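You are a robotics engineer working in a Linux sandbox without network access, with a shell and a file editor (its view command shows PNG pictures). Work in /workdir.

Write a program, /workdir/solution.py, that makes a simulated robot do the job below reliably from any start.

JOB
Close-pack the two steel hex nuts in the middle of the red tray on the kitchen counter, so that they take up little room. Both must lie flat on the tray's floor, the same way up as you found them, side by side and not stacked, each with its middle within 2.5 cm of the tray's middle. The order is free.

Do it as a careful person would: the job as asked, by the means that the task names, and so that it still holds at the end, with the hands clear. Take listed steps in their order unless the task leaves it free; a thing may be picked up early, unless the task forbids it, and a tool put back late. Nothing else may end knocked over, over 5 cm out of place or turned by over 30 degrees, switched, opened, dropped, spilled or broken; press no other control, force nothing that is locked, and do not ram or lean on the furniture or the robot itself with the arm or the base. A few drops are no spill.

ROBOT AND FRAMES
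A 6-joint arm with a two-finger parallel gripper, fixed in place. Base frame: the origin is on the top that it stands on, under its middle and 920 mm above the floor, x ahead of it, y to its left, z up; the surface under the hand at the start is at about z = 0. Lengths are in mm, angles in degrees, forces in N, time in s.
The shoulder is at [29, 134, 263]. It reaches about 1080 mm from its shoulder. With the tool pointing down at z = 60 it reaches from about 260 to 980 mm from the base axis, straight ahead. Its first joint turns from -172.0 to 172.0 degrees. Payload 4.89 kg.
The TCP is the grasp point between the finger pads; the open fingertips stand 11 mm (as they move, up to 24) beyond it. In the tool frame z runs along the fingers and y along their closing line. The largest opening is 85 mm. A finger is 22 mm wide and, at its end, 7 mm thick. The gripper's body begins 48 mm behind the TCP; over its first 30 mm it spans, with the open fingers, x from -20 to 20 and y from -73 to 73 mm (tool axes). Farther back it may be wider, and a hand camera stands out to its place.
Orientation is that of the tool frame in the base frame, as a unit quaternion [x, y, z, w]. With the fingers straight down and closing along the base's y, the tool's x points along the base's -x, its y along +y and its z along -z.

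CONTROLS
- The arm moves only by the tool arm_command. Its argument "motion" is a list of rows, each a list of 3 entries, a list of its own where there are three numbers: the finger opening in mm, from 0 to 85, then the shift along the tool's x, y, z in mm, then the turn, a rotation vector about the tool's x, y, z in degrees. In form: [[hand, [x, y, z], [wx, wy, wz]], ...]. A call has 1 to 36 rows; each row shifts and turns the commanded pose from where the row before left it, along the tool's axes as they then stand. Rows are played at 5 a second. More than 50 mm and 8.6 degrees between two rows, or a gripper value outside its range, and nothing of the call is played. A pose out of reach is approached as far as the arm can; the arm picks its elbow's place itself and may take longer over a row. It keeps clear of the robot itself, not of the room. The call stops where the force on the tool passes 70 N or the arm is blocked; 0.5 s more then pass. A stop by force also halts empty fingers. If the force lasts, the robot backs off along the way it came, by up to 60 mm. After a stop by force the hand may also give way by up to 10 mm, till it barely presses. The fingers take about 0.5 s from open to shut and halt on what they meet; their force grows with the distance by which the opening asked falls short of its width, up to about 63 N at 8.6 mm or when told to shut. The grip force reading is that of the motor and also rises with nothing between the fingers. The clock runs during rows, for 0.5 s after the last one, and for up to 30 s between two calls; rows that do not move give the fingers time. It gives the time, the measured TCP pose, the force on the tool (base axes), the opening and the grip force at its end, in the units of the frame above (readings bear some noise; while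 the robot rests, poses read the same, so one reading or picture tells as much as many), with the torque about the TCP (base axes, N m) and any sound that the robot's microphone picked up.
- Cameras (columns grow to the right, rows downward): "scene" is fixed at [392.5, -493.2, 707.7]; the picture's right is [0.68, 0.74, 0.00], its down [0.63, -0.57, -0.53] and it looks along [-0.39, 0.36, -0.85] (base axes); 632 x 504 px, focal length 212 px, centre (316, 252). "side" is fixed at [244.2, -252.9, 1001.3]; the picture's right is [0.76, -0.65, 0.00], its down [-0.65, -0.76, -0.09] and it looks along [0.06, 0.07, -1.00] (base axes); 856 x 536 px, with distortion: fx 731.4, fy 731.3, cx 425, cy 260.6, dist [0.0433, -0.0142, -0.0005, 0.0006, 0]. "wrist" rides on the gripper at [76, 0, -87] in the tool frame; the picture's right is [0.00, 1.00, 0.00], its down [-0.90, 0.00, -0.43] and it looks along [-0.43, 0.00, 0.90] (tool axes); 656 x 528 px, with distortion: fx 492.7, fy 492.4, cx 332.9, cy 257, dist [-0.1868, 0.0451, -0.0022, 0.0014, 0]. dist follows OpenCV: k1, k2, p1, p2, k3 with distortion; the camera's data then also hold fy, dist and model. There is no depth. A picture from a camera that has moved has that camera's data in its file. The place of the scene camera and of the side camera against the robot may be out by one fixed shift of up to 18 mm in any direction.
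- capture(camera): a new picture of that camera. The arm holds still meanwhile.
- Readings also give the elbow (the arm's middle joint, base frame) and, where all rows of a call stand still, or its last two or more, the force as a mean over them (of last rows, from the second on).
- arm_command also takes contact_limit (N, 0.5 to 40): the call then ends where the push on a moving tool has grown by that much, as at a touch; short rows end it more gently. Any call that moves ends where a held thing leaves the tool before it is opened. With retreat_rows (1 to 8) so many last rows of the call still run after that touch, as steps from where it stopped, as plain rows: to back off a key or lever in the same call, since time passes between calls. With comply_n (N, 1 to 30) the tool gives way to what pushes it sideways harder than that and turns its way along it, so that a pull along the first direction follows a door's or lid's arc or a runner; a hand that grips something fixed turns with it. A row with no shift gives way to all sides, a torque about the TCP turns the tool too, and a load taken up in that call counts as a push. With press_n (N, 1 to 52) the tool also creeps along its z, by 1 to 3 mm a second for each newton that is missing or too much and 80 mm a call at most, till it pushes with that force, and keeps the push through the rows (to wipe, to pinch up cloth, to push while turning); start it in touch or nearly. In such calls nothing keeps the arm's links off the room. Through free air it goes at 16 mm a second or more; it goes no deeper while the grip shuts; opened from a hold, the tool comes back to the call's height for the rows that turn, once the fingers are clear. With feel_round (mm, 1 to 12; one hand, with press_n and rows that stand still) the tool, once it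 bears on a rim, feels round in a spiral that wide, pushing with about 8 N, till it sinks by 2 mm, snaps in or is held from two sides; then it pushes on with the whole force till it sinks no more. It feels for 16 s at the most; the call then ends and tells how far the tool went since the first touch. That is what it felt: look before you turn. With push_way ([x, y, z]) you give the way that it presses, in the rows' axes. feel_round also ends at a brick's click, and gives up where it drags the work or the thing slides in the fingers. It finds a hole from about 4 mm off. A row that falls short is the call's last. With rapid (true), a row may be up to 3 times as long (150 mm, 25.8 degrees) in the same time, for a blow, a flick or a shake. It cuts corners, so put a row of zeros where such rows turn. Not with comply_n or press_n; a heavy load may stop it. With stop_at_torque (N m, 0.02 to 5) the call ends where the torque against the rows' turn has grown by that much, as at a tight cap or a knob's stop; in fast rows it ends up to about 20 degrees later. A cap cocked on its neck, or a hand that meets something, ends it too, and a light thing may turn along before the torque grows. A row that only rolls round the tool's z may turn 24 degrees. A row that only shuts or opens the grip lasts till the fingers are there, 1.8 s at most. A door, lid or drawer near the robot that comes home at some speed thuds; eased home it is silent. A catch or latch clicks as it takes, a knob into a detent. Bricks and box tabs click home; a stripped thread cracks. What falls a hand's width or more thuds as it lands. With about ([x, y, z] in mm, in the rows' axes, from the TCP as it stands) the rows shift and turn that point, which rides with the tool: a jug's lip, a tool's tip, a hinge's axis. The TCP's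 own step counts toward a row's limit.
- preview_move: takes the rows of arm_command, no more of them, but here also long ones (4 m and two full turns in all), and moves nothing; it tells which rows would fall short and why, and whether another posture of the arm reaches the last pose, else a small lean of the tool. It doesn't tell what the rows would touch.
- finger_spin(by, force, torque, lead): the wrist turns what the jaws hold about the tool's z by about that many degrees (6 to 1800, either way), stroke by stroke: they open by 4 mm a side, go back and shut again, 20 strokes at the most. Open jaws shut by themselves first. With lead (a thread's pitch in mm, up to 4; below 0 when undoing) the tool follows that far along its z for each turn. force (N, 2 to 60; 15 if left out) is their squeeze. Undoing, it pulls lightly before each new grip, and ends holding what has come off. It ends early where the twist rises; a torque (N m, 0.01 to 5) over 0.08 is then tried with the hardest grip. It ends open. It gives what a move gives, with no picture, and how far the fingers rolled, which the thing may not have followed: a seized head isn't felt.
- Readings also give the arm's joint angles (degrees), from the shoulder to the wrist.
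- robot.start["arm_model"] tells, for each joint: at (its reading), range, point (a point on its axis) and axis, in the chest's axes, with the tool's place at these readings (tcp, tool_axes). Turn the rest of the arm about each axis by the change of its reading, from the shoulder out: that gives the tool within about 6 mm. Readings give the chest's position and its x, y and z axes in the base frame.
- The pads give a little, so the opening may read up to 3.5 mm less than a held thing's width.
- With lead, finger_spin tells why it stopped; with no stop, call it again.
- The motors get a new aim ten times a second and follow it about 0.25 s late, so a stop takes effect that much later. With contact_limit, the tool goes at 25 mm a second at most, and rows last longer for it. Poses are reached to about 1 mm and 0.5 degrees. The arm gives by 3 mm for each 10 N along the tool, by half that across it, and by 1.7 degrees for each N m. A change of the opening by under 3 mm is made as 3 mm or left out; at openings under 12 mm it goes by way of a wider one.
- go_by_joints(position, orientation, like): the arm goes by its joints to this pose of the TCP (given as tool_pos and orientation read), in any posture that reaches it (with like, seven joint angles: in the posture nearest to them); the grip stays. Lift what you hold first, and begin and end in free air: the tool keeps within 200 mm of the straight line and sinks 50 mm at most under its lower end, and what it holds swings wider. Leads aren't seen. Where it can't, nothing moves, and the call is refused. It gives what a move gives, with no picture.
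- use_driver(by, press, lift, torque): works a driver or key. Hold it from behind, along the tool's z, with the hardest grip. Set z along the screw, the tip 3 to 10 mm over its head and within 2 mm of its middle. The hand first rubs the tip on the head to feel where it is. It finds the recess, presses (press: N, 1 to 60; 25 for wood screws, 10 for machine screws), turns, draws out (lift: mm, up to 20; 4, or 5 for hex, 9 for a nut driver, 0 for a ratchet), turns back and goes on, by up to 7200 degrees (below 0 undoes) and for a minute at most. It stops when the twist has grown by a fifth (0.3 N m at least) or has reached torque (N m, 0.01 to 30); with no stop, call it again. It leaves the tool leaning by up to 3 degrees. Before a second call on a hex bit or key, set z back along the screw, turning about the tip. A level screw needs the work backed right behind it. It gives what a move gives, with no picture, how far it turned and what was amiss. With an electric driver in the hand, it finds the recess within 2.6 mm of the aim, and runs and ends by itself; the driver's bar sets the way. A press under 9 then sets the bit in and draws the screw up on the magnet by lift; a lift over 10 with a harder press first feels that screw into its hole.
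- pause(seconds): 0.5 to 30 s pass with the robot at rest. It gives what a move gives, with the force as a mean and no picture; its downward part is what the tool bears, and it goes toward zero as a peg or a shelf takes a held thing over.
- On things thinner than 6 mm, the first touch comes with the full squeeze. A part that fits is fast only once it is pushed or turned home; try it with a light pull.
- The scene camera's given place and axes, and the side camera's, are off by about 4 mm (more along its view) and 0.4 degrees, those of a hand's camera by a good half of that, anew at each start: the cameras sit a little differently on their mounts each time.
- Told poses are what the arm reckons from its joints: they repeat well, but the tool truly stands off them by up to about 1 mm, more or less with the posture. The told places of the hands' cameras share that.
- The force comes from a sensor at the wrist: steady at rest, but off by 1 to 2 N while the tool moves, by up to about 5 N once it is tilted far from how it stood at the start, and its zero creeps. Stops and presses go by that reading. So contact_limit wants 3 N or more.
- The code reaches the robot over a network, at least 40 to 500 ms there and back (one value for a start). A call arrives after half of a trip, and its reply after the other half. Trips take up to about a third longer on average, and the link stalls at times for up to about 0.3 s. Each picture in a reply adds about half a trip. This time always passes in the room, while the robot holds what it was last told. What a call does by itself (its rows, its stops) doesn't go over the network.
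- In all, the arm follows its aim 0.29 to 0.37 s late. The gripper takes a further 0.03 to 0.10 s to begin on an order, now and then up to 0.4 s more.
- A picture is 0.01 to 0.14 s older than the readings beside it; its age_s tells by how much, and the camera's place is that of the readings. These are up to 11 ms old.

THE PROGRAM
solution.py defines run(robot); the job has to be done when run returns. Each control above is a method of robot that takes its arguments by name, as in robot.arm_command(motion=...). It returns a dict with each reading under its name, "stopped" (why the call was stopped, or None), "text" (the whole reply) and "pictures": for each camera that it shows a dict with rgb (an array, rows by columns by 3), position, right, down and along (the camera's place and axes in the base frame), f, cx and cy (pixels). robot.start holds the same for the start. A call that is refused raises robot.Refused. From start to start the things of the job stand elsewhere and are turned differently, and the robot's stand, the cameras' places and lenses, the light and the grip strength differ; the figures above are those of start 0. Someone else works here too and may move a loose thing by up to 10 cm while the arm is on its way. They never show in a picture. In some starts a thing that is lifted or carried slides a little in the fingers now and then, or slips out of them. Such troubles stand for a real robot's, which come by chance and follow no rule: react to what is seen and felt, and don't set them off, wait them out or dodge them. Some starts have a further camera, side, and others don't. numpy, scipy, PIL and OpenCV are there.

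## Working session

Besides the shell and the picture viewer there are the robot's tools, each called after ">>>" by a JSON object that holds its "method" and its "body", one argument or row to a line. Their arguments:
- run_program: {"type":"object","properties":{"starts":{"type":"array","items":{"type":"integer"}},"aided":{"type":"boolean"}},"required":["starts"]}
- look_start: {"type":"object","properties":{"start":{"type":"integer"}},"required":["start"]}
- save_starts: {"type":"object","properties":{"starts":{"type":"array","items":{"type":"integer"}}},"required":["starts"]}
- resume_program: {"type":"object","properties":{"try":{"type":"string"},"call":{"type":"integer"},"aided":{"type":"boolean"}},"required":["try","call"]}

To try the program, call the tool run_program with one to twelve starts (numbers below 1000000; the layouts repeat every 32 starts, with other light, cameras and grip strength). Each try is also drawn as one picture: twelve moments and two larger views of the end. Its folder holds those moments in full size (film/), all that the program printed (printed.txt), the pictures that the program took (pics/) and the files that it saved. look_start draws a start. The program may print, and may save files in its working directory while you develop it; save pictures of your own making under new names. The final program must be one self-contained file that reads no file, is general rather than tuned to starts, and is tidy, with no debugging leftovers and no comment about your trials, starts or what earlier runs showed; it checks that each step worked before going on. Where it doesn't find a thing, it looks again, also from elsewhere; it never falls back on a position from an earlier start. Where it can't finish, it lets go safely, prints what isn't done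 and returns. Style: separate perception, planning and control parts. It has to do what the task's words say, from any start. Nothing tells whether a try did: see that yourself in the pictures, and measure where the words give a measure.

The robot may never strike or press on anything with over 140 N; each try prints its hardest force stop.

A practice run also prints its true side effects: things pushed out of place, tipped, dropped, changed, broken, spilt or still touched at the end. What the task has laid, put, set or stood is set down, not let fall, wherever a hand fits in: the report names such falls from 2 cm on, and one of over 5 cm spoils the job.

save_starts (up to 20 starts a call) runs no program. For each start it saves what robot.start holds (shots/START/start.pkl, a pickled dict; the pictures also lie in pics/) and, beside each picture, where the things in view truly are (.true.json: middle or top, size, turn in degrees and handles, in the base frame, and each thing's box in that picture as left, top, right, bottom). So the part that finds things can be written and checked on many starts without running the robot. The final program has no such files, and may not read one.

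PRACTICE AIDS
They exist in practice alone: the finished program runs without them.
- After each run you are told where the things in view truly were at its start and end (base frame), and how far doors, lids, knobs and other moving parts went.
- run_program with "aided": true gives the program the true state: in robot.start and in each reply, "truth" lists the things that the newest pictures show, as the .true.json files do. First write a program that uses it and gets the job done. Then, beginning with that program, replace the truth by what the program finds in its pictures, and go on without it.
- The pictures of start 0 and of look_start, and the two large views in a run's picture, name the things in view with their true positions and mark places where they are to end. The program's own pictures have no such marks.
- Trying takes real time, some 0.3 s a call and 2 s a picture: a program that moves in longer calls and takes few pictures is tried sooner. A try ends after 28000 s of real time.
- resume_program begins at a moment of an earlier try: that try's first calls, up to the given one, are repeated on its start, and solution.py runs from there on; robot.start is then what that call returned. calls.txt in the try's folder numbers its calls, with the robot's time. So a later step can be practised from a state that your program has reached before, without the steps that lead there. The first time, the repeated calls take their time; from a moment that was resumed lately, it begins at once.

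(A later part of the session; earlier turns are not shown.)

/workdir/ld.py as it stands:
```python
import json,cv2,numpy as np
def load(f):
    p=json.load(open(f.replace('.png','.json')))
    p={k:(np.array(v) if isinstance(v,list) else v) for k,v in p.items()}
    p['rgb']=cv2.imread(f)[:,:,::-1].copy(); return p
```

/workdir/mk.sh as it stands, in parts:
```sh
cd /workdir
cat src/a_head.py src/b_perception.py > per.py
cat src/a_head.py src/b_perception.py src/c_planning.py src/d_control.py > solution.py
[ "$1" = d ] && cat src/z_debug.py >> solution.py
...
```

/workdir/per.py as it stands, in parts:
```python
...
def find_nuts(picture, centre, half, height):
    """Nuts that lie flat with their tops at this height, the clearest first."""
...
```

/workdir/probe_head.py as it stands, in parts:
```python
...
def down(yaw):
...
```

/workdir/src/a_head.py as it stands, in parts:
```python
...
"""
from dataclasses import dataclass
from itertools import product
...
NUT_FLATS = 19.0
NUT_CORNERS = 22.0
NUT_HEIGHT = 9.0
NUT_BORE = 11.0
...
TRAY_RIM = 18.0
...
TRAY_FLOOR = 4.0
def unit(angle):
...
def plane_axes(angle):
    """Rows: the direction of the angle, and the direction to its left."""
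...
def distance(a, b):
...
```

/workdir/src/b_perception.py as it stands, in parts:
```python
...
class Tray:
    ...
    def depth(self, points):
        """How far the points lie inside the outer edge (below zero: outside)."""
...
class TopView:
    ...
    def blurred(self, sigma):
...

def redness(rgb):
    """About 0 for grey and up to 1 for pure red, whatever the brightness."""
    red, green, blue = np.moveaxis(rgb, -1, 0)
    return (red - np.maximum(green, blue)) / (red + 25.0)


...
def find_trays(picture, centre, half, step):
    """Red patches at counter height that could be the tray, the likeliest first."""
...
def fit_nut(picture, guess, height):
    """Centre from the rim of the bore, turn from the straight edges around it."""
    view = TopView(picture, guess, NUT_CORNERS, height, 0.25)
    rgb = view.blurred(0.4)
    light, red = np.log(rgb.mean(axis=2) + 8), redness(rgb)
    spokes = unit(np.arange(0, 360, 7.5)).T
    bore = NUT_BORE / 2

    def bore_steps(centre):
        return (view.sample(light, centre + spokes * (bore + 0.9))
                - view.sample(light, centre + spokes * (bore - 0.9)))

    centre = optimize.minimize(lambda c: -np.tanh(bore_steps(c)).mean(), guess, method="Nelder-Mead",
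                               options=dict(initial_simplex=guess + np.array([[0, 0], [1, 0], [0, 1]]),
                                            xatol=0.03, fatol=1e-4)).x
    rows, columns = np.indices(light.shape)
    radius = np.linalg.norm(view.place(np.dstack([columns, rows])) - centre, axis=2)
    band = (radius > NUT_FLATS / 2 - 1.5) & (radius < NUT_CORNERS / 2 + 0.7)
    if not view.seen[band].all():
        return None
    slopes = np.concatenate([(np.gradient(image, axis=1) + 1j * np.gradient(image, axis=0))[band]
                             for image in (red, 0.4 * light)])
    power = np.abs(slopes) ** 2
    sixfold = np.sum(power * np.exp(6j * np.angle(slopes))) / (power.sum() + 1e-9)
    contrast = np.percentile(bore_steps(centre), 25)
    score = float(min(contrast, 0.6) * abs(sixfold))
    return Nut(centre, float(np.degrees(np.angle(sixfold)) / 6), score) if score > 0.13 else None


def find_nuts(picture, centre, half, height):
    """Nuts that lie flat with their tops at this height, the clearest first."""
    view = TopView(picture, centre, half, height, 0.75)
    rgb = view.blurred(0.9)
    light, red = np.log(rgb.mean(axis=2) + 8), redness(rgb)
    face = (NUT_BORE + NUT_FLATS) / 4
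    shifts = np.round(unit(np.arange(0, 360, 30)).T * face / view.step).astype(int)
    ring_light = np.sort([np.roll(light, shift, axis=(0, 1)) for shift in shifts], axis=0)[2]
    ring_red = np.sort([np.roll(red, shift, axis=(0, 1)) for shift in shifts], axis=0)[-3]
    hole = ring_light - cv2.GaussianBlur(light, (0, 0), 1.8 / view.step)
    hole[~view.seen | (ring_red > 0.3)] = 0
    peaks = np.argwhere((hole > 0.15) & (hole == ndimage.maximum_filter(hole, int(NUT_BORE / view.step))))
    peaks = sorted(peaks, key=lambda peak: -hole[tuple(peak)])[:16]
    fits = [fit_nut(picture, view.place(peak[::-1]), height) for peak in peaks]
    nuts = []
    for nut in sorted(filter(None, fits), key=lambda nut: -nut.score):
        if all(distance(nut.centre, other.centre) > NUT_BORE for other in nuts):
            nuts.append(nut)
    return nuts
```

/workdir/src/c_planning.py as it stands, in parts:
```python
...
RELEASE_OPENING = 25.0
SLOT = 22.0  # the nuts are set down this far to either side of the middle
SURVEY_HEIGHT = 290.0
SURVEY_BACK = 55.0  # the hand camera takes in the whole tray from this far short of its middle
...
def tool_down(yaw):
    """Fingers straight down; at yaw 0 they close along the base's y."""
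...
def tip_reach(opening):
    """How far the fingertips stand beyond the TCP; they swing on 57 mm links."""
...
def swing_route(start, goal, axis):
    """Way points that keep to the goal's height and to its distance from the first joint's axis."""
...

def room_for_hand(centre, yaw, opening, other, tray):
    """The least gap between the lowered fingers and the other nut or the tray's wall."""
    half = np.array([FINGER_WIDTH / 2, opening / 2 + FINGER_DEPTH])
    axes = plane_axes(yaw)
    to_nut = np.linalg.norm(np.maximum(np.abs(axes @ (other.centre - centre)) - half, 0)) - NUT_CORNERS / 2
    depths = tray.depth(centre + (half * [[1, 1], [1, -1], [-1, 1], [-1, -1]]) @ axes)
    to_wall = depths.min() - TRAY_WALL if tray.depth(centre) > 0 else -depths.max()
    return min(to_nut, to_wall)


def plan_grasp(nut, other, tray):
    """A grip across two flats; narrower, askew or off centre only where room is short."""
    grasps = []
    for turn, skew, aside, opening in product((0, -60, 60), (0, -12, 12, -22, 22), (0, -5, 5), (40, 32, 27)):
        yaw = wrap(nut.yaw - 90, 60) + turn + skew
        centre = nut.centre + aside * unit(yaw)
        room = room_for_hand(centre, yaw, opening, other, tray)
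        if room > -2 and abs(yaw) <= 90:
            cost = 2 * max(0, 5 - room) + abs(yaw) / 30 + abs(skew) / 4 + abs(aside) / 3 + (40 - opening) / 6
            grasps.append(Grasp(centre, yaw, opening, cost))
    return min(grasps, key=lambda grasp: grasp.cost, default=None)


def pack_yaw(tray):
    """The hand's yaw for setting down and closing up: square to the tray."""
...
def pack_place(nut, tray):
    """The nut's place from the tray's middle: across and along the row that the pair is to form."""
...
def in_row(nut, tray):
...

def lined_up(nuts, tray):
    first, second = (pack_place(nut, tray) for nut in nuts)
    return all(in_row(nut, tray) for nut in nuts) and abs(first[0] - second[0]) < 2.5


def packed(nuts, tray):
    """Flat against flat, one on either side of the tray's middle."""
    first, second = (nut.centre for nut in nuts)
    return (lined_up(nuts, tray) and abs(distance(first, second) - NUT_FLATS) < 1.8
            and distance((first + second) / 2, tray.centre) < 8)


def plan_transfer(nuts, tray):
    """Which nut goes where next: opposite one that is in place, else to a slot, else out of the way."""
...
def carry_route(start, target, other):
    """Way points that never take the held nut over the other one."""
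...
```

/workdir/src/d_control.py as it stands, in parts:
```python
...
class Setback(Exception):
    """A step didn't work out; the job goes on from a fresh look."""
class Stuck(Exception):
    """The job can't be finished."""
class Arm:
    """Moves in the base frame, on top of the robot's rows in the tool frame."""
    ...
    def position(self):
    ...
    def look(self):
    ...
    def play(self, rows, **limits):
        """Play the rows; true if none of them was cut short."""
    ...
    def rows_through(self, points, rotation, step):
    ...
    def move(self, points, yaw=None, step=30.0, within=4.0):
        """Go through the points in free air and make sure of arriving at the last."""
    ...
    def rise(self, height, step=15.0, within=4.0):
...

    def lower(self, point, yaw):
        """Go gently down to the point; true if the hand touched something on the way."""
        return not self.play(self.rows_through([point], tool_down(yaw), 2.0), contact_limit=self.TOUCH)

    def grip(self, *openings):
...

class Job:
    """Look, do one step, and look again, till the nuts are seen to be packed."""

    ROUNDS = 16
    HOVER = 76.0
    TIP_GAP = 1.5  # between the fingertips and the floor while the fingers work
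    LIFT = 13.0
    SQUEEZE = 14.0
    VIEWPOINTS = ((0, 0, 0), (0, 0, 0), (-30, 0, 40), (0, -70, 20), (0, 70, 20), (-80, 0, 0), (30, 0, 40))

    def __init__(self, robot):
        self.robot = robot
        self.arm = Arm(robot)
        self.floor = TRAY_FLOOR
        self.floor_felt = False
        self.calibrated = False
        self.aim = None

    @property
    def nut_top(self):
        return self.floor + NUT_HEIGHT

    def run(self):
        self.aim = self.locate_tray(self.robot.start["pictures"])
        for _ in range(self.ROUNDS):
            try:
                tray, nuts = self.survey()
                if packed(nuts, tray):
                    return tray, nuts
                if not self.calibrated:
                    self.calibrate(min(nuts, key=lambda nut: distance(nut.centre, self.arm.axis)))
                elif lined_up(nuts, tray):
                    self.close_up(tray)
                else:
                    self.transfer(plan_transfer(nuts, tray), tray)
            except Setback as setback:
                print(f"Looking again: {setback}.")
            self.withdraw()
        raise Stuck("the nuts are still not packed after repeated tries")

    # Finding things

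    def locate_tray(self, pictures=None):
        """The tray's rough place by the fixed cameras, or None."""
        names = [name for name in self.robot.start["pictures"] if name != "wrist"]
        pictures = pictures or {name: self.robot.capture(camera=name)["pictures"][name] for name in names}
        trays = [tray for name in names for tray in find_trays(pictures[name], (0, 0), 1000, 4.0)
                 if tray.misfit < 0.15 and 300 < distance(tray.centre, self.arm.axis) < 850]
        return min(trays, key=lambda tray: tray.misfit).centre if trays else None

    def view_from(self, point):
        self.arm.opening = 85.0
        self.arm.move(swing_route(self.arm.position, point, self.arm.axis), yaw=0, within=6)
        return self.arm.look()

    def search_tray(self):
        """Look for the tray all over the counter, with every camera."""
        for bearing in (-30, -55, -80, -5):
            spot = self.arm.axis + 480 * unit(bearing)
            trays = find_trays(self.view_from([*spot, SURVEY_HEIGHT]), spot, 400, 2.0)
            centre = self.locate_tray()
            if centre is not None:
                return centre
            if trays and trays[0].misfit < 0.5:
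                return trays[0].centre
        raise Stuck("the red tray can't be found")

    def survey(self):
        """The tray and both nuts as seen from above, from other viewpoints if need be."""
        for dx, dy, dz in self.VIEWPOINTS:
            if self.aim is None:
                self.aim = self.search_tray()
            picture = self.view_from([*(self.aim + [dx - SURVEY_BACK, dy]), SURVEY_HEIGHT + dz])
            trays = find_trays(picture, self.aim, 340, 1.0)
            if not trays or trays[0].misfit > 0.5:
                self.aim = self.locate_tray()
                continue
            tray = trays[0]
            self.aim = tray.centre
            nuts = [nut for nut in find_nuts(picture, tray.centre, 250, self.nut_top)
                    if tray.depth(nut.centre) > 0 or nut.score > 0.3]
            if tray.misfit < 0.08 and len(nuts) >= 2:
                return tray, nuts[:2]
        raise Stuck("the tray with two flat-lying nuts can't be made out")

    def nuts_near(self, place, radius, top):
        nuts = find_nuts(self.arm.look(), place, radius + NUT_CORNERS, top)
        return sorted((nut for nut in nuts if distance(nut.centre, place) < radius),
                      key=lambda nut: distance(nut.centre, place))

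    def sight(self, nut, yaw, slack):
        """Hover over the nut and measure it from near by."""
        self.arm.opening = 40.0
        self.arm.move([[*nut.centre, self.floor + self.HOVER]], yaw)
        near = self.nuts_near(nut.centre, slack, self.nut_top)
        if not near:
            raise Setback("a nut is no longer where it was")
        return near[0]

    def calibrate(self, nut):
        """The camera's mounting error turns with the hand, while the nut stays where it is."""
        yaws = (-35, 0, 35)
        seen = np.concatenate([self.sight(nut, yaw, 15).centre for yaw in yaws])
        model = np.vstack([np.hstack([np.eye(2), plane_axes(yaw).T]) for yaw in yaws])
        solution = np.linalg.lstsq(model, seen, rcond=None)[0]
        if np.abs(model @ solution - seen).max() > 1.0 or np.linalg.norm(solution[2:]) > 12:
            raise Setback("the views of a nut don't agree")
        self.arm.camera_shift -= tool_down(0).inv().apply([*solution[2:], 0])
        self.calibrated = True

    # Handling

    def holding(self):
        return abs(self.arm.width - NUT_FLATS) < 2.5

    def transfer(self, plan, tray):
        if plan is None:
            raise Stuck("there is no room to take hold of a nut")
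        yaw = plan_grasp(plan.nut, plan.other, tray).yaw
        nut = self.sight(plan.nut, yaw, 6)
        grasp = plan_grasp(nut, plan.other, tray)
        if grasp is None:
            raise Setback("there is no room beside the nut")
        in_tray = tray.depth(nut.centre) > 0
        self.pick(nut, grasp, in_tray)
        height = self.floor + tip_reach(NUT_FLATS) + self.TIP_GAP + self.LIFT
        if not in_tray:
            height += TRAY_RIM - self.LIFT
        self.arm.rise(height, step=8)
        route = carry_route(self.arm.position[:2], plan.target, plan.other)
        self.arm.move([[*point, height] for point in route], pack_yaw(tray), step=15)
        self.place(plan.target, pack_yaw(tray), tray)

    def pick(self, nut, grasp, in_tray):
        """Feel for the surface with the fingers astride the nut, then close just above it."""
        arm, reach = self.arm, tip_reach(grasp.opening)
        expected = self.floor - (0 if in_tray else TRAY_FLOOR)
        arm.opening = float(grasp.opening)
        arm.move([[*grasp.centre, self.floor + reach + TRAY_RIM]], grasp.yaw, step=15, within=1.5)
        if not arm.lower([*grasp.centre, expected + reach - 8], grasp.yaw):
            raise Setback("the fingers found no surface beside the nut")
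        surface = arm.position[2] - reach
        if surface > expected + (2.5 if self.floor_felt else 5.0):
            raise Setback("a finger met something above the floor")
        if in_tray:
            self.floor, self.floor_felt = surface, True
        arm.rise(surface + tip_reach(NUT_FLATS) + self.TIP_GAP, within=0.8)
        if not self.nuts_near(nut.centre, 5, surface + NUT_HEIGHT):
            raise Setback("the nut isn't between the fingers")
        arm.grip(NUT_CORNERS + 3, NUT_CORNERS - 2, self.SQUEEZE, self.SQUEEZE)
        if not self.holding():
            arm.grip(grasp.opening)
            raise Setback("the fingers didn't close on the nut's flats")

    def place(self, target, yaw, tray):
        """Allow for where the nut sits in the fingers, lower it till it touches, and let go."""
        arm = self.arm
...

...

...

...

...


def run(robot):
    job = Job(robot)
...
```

View /workdir/m1.png

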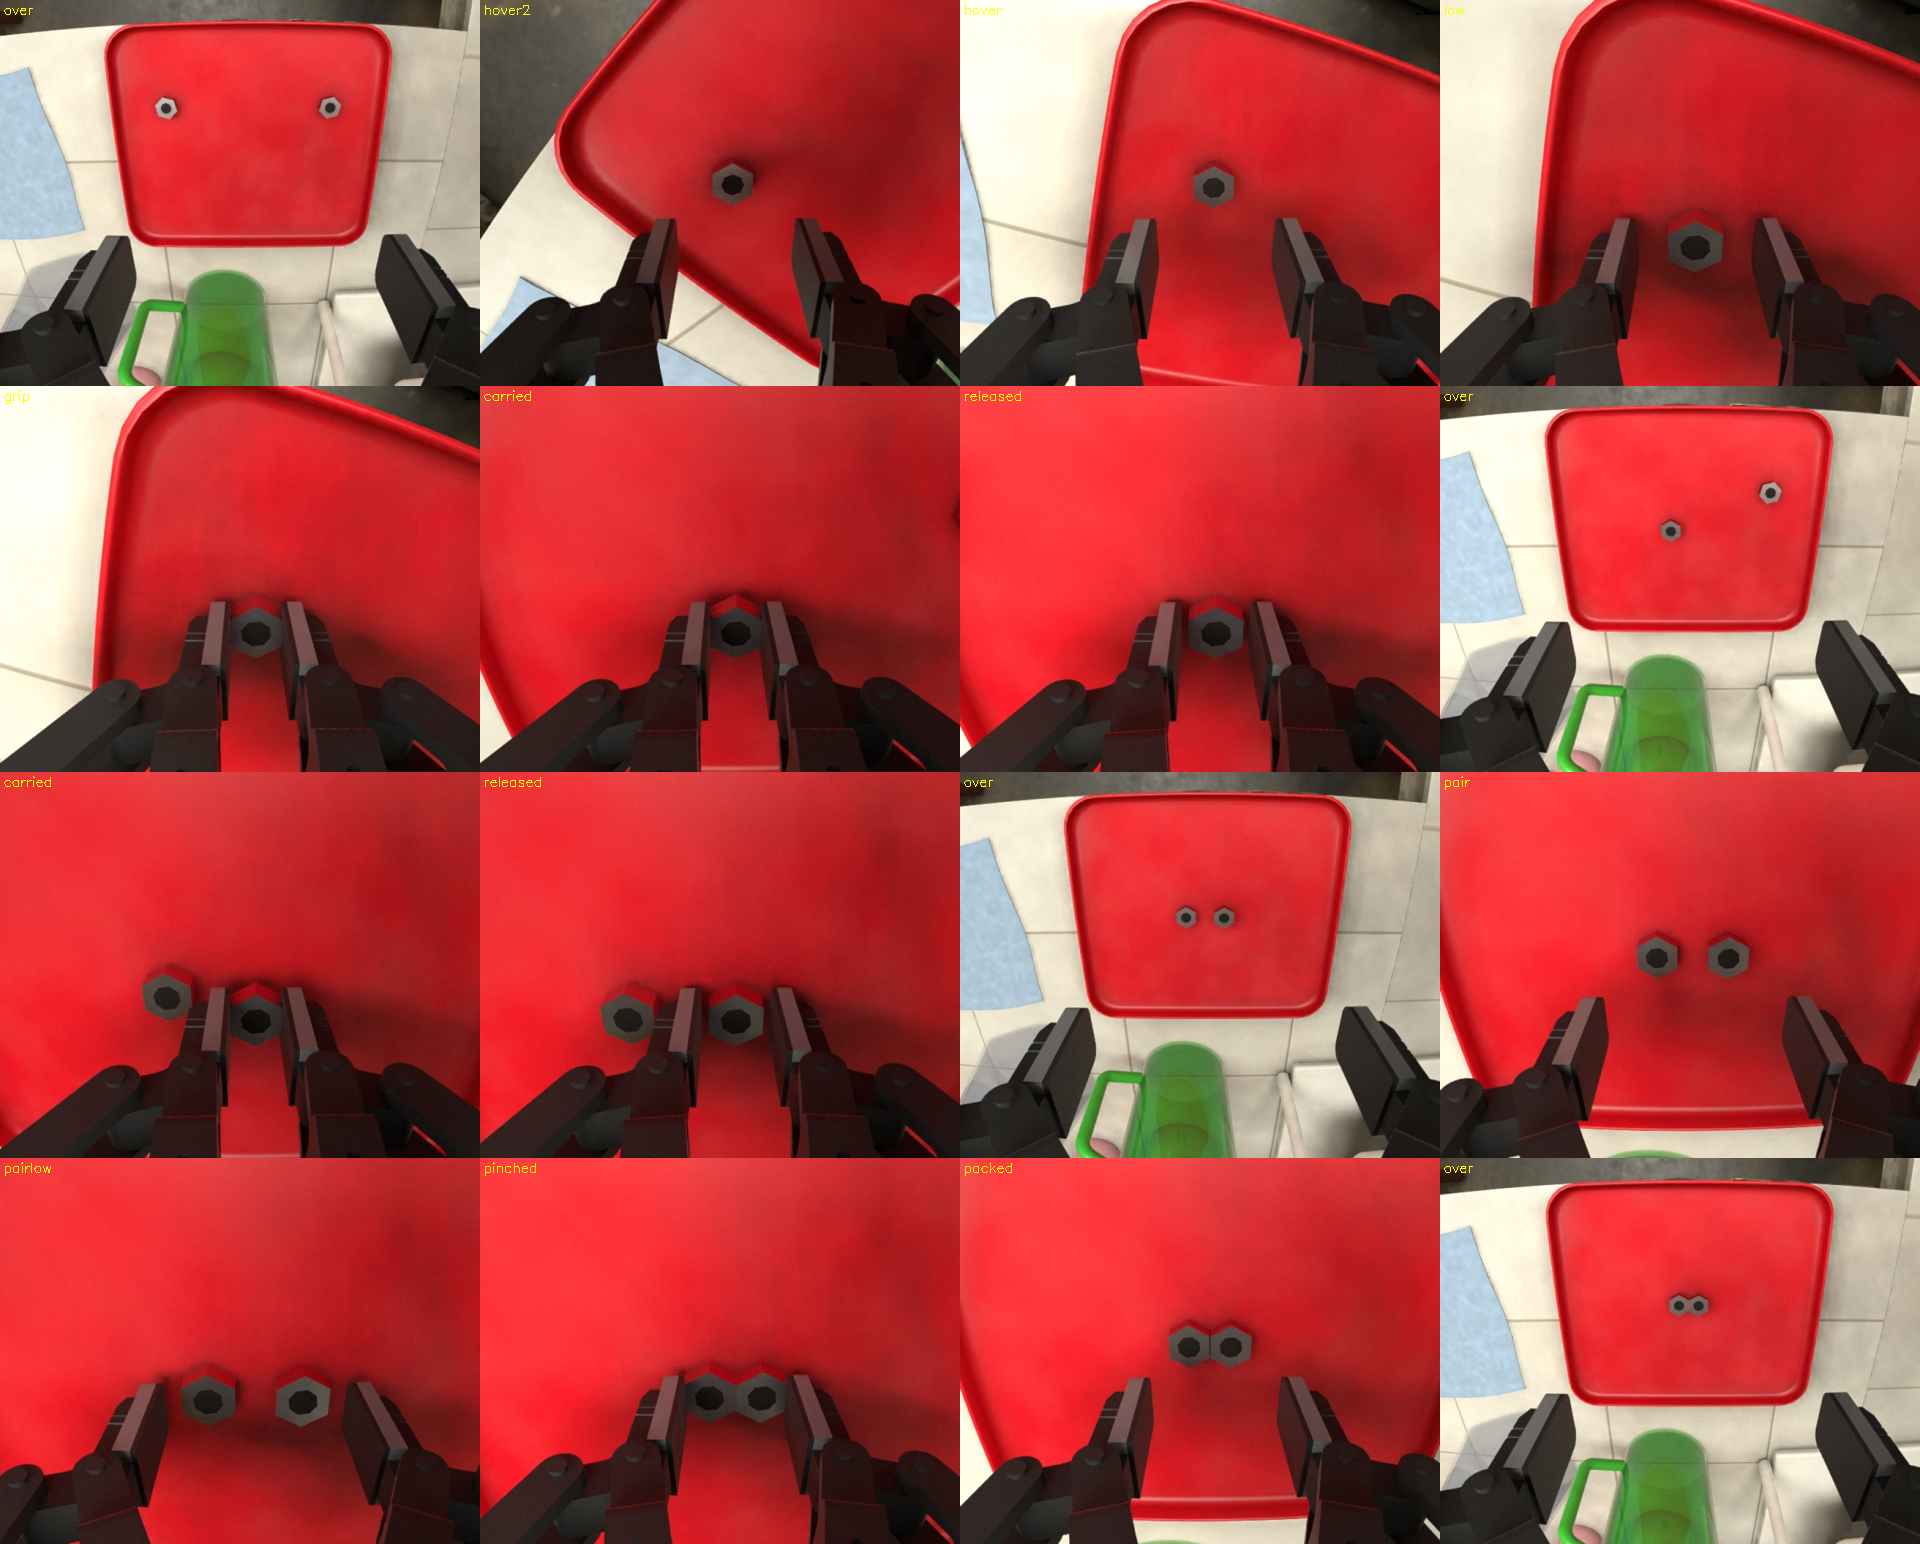

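```bash
cd /workdir; python3 mont.py m2.png 3 520 runs/011_start7/pics/040_wrist.png runs/011_start7/pics/051_wrist.png runs/011_start2/pics/019_wrist.png; python3 -c "
from ld import *; from per import *
import per
p=load('runs/011_start7/pics/040_wrist.png')
f=per.fit_nut
def g(pic,guess,h):
    r=f(pic,guess,h); print(guess,r); return r
per.fit_nut=g
print(per.find_nuts(p,np.array([489.,-420.2]),27,13.2))
print(f(p,np.array([488.,-420.]),13.2))
"
```

```text
[]
Nut(centre=array([ 487.68622088, -418.58212328]), yaw=-15.112509727478027, score=0.4652535915374756)
```

View /workdir/m2.png

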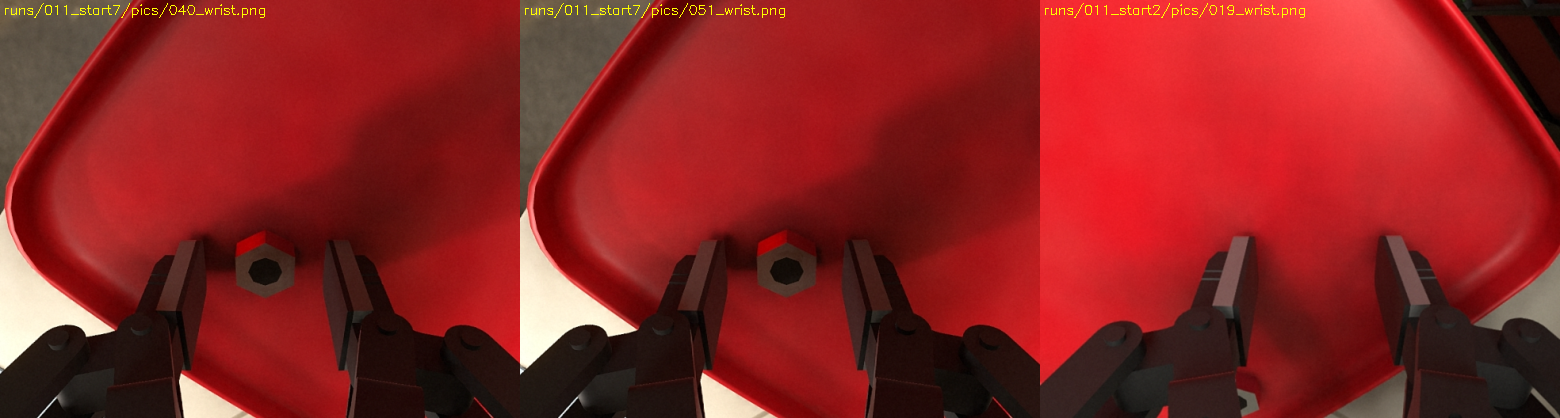

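```bash
cd /workdir; python3 - <<'EOF'
s=open('src/b_perception.py').read()
old=s[s.index('    rgb = view.blurred(0.9)'):s.index('    fits = [fit_nut')]
new='''    light = lightness(view.blurred(0.9))
    face = (NUT_BORE + NUT_FLATS) / 4
    shifts = np.round(unit(np.arange(0, 360, 30)).T * face / view.step).astype(int)
    ring = np.sort([np.roll(light, shift, axis=(0, 1)) for shift in shifts], axis=0)[2]
    hole = (ring - cv2.GaussianBlur(light, (0, 0), 1.8 / view.step)) * view.seen
    peaks = np.argwhere((hole > 0.15) & (hole == ndimage.maximum_filter(hole, int(NUT_BORE / view.step))))
    peaks = sorted(peaks, key=lambda peak: -hole[tuple(peak)])[:30]
'''
s=s.replace(old,new)
s=s.replace("light, red = np.log(rgb.mean(axis=2) + 8), redness(rgb)","light, red = lightness(rgb), redness(rgb)")
s=s.replace('''def redness(rgb):''','''def lightness(rgb):
    """Logarithmic, so that contrasts read the same in light and in shadow."""
    return np.log(rgb.mean(axis=-1) + 8)


def redness(rgb):''')
s=s.replace('''    return nuts

''','''    return nuts


def camera_error(sightings, height):
    """The hand camera's true place less its told one, at yaw 0, from one nut seen in several views.

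    A sighting is the hand's yaw, the camera's place and the nut's apparent centre. The error
    turns with the hand while the nut stays where it is. None if the sightings don't agree.
    """
    model = np.vstack([np.column_stack([np.eye(2), -plane_axes(yaw).T, (camera[:2] - seen) / (camera[2] - height)])
                       for yaw, camera, seen in sightings])
    centres = np.concatenate([seen for _, _, seen in sightings])
    solution = np.linalg.lstsq(model, centres, rcond=None)[0]
    agree = np.abs(model @ solution - centres).max() < 1.2 and np.linalg.norm(solution[2:]) < 16
    return solution[2:] if agree else None

''')
open('src/b_perception.py','w').write(s)

s=open('src/c_planning.py').read()
s=s.replace("(40, 32, 27)","(38, 32, 27)").replace("(40 - opening) / 6","(38 - opening) / 6").replace("2 * max(0, 5 - room)","2 * max(0, 4 - room)")
s=s.replace('''def lined_up(nuts, tray):
    first, second = (pack_place(nut, tray) for nut in nuts)
    return all(in_row(nut, tray) for nut in nuts) and abs(first[0] - second[0]) < 2.5
''','''def lined_up(nuts, tray, stagger=2.5):
    first, second = (pack_place(nut, tray) for nut in nuts)
    return all(in_row(nut, tray) for nut in nuts) and abs(first[0] - second[0]) < stagger
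''').replace("return (lined_up(nuts, tray) and abs(distance(first, second) - NUT_FLATS) < 1.8","return (lined_up(nuts, tray, stagger=4.0) and abs(distance(first, second) - NUT_FLATS) < 1.5")
s=s.replace('''def room_for_hand(''','''def within_reach(tray, axis):
    return 300 < distance(tray.centre, axis) < 850


def room_for_hand(''')
open('src/c_planning.py','w').write(s)

s=open('src/d_control.py').read()
s=s.replace('''    def lower(self, point, yaw):
        """Go gently down to the point; true if the hand touched something on the way."""
        return not self.play(self.rows_through([point], tool_down(yaw), 2.0), contact_limit=self.TOUCH)
''','''    def lower(self, height):
        """Go gently down to the height; true if the hand touched something on the way."""
        rows = self.rows_through([[*self.position[:2], height]], self.rotation, 2.0)
        return not self.play(rows, contact_limit=self.TOUCH)
''')
a=s.index('class Job:'); b=s.index('def run(robot):')
s=s[:a]+'''class Job:
    """Look, do one step, and look again, till the nuts are seen to be packed."""

    ROUNDS = 20
    HOVER = 76.0
    TIP_GAP = 1.5  # between the fingertips and the floor while the fingers work
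    LIFT = 13.0
    SQUEEZE = 14.0
    VIEWPOINTS = ((0, 0, 0), (0, 0, 0), (-30, 0, 40), (0, -70, 20), (0, 70, 20), (-80, 0, 0), (30, 0, 40))

    def __init__(self, robot):
        self.robot = robot
        self.arm = Arm(robot)
        self.floor = TRAY_FLOOR
        self.floor_felt = False
        self.calibrated = False
        self.aim = None  # where the tray was last seen
        self.taken_from = None  # where the held nut came from, with the hand's yaw there

    def run(self):
        self.aim = self.locate_tray(self.robot.start["pictures"])
        for _ in range(self.ROUNDS):
            try:
                tray, nuts = self.survey()
                if packed(nuts, tray):
                    return tray, nuts
                if not self.calibrated:
                    self.calibrate(max(nuts, key=lambda nut: tray.depth(nut.centre)))
                elif lined_up(nuts, tray):
                    self.close_up(tray)
                else:
                    self.transfer(plan_transfer(nuts, tray), tray)
            except Setback as setback:
                print(f"Looking again: {setback}.")
            self.withdraw()
        raise Stuck("repeated tries didn't get them there")

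    def working_height(self, opening):
        """The TCP's height that leaves the fingertips just clear of the tray's floor."""
        return self.floor + tip_reach(opening) + self.TIP_GAP

    # Looking

    def locate_tray(self, pictures=None):
        """The tray's rough place by the fixed cameras, or None."""
        names = [name for name in self.robot.start["pictures"] if name != "wrist"]
        pictures = pictures or {name: self.robot.capture(camera=name)["pictures"][name] for name in names}
        trays = [tray for name in names for tray in find_trays(pictures[name], (0, 0), 1000, 4.0)
                 if tray.misfit < 0.15 and within_reach(tray, self.arm.axis)]
        return min(trays, key=lambda tray: tray.misfit).centre if trays else None

    def view_from(self, point):
        """The hand camera's picture from there, and what looks most like the tray in it."""
        self.arm.opening = 85.0
        self.arm.move(swing_route(self.arm.position, point, self.arm.axis), yaw=0)
        picture = self.arm.look()
        trays = [tray for tray in find_trays(picture, point[:2], 420, 1.0)
                 if tray.misfit < 0.5 and within_reach(tray, self.arm.axis)]
        return picture, trays[0] if trays else None

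    def search_tray(self):
        """Look for the tray all over the counter, with every camera."""
        for bearing in (-30, -55, -80, -10):
            _, tray = self.view_from([*(self.arm.axis + 460 * unit(bearing)), SURVEY_HEIGHT])
            centre = self.locate_tray()
            if centre is not None or tray:
                return tray.centre if centre is None else centre
        raise Stuck("the red tray can't be found")

    def survey(self):
        """The tray and both nuts as seen from above, from other viewpoints if need be."""
        for dx, dy, dz in self.VIEWPOINTS:
            if self.aim is None:
                self.aim = self.search_tray()
            picture, tray = self.view_from([*(self.aim + [dx - SURVEY_BACK, dy]), SURVEY_HEIGHT + dz])
            self.aim = tray.centre if tray else self.locate_tray()
            if tray and tray.misfit < 0.08:
                nuts = [nut for nut in find_nuts(picture, tray.centre, 250, self.floor + NUT_HEIGHT)
                        if tray.depth(nut.centre) > 0 or nut.score > 0.3]
                if len(nuts) >= 2:
                    return tray, nuts[:2]
        raise Stuck("the tray with two flat-lying nuts can't be made out")

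    def nuts_near(self, picture, place, radius, raised=0.0):
        nuts = find_nuts(picture, place, radius + NUT_CORNERS, self.floor + NUT_HEIGHT + raised)
        return sorted((nut for nut in nuts if distance(nut.centre, place) < radius),
                      key=lambda nut: distance(nut.centre, place))

    def sight(self, nut, yaw, slack, aside=0.0):
        """Hover over the nut and measure it from near by; gives the camera's place too."""
        self.arm.opening = 38.0
        self.arm.move([[*(nut.centre + aside * unit(yaw + 90)), self.floor + self.HOVER]], yaw)
        picture = self.arm.look()
        near = self.nuts_near(picture, nut.centre, slack)
        if not near:
            raise Setback("a nut is no longer where it was")
        return near[0], picture["position"]

    def calibrate(self, nut):
        sightings = []
        for yaw, aside in ((-35, 0), (0, -40), (0, 40), (35, 0)):
            seen, camera = self.sight(nut, yaw, 15, aside)
            sightings.append((yaw, camera, seen.centre))
        error = camera_error(sightings, self.floor + NUT_HEIGHT)
        if error is None:
            raise Setback("the views of a nut don't agree")
        self.arm.camera_shift += tool_down(0).inv().apply(error)
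        self.calibrated = True

    # Handling

    def holding(self):
        return self.arm.opening == self.SQUEEZE and abs(self.arm.width - NUT_FLATS) < 2.5

    def transfer(self, plan, tray):
        if plan is None:
            raise Stuck("there is no room to take hold of a nut")
        nut, _ = self.sight(plan.nut, plan_grasp(plan.nut, plan.other, tray).yaw, 6)
        grasp = plan_grasp(nut, plan.other, tray)
        if grasp is None:
            raise Setback("there is no room beside the nut")
        in_tray = tray.depth(nut.centre) > 0
        self.pick(nut, grasp, in_tray)
        height = self.working_height(NUT_FLATS) + (self.LIFT if in_tray else TRAY_RIM)
        self.taken_from = [*grasp.centre, height], grasp.yaw
        self.arm.rise(height, step=8)
        route = carry_route(grasp.centre, plan.target, plan.other)
        self.arm.move([[*point, height] for point in route], pack_yaw(tray), step=15)
        self.place(plan.target, pack_yaw(tray))

    def pick(self, nut, grasp, in_tray):
        """Feel for the surface with the fingers astride the nut, then close just above it."""
        arm, reach = self.arm, tip_reach(grasp.opening)
        expected = self.floor - (0 if in_tray else TRAY_FLOOR)
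        arm.opening = float(grasp.opening)
        arm.move([[*grasp.centre, self.floor + reach + TRAY_RIM]], grasp.yaw, step=15, within=1.2)
        if not arm.lower(expected + reach - 8):
            raise Setback("the fingers found no surface beside the nut")
        surface = arm.position[2] - reach
        if surface > expected + (2.5 if self.floor_felt else 5.0):
            raise Setback("a finger met something above the floor")
        if in_tray:
            self.floor, self.floor_felt = surface, True
        arm.rise(surface + tip_reach(NUT_FLATS) + self.TIP_GAP, within=0.8)
        if not self.nuts_near(arm.look(), nut.centre, 5, surface - self.floor):
            raise Setback("the nut isn't between the fingers")
        arm.grip(NUT_CORNERS + 3, NUT_CORNERS - 2, self.SQUEEZE, self.SQUEEZE)
        if not self.holding():
            arm.grip(grasp.opening)
            raise Setback("the fingers didn't close on the nut's flats")

    def place(self, target, yaw):
        """Allow for where the nut sits in the fingers, lower it till it touches, and let go."""
        arm, rest = self.arm, self.working_height(NUT_FLATS)
        if not self.holding():
            raise Setback("the nut slipped out of the fingers")
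        here = arm.position
        held = self.nuts_near(arm.look(), here[:2], 12, here[2] - rest)
        if held:
            target = target - unit(yaw) * ((held[0].centre - here[:2]) @ unit(yaw))
            arm.move([[*target, here[2]]], yaw, within=0.8)
        arm.lower(rest - 8)
        if not self.holding():
            raise Setback("the nut slipped out of the fingers")
        if arm.position[2] > rest + NUT_HEIGHT - 2:
            raise Setback("the nut met something above the floor")
        arm.grip(RELEASE_OPENING)

    def close_up(self, tray):
        """Slide the nuts together between the fingers, which rise as their tips swing down."""
        arm, yaw = self.arm, pack_yaw(tray)
        pair, halfway = 2 * NUT_FLATS, 2 * NUT_FLATS + 14
        arm.opening = 78.0
        arm.move([[*tray.centre, self.floor + self.HOVER]], yaw)
        nuts = self.nuts_near(arm.look(), tray.centre, 2 * SLOT)
        if len(nuts) != 2 or not all(in_row(nut, tray) for nut in nuts):
            raise Setback("the nuts are no longer in a row")
        spot = tray.centre + unit(yaw) * np.mean([pack_place(nut, tray)[0] for nut in nuts])
        arm.move([[*spot, self.working_height(halfway) + NUT_HEIGHT]], yaw, step=15, within=1.2)
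        if arm.lower(self.working_height(halfway)):
            raise Setback("a finger met something beside the nuts")
        arm.grip(*np.linspace(72, halfway, 5))
        arm.rise(self.working_height(pair), within=0.8)
        arm.grip(*np.linspace(halfway - 4, pair - 2, 4))
        width = arm.width
        arm.grip(pair + 10)
        if abs(width - pair) > 1.2:
            raise Setback(f"the pair measures {width:.1f} mm")

    def withdraw(self):
        """Leave the hand empty and above the tray; a nut still held goes back where it came from."""
        arm = self.arm
        if self.holding():
            point, yaw = self.taken_from
            with suppress(Setback):
                arm.rise(point[2])
                arm.move([point], yaw, step=15)
            arm.lower(self.working_height(NUT_FLATS) - TRAY_FLOOR - 8)
            arm.grip(RELEASE_OPENING)
        if arm.position[2] < self.floor + self.HOVER - 5:
            with suppress(Setback):
                arm.rise(self.floor + self.HOVER)


def run(robot):
    job = Job(robot)
    try:
        tray, nuts = job.run()
    except (Stuck, robot.Refused) as reason:
        with suppress(robot.Refused):
            job.withdraw()
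        print(f"Not done: the nuts are not packed in the tray's middle; {reason}.")
        return
    offsets = " and ".join(f"{distance(nut.centre, tray.centre):.0f}" for nut in nuts)
    print(f"Done: the nuts lie flat to flat, {offsets} mm from the tray's middle.")
'''
open('src/d_control.py','w').write(s)
s=open('src/a_head.py').read()
s=s.replace("from dataclasses","from contextlib import suppress\nfrom dataclasses")
open('src/a_head.py','w').write(s)
EOF
sh mk.sh d; cat > t3.py <<'EOF'
import glob,sys,numpy as np
from ld import load
from per import *
import collections
lo=[];n=collections.Counter()
for f in sorted(sum([glob.glob(d+'/pics/*_wrist.png') for d in sys.argv[1:]],[])):
    if '/000_' in f: continue
    p=load(f); c=p['position'][:2]+p['along'][:2]/-p['along'][2]*(p['position'][2]-13)
    r=find_nuts(p,c,300 if p['position'][2]>250 else 110,13)
    n[len(r)]+=1
    for x in r:
        if x.score<0.3: print(f,np.round(x.centre),round(x.score,2),round(p['position'][2]))
print(n)
EOF
python3 t3.py runs/011_* runs/004_start{2,9,10}
```

```text
runs/004_start2/pics/065_wrist.png [ 426. -319.] 0.2 119
runs/004_start9/pics/003_wrist.png [ 766. -592.] 0.19 357
runs/004_start9/pics/003_wrist.png [765. -90.] 0.13 357
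runs/004_start9/pics/028_wrist.png [ 478. -357.] 0.29 167
runs/004_start9/pics/047_wrist.png [ 759. -595.] 0.14 357
runs/004_start9/pics/067_wrist.png [ 755. -592.] 0.13 357
Counter({2: 82, 1: 55, 0: 3, 3: 2, 4: 1})
```

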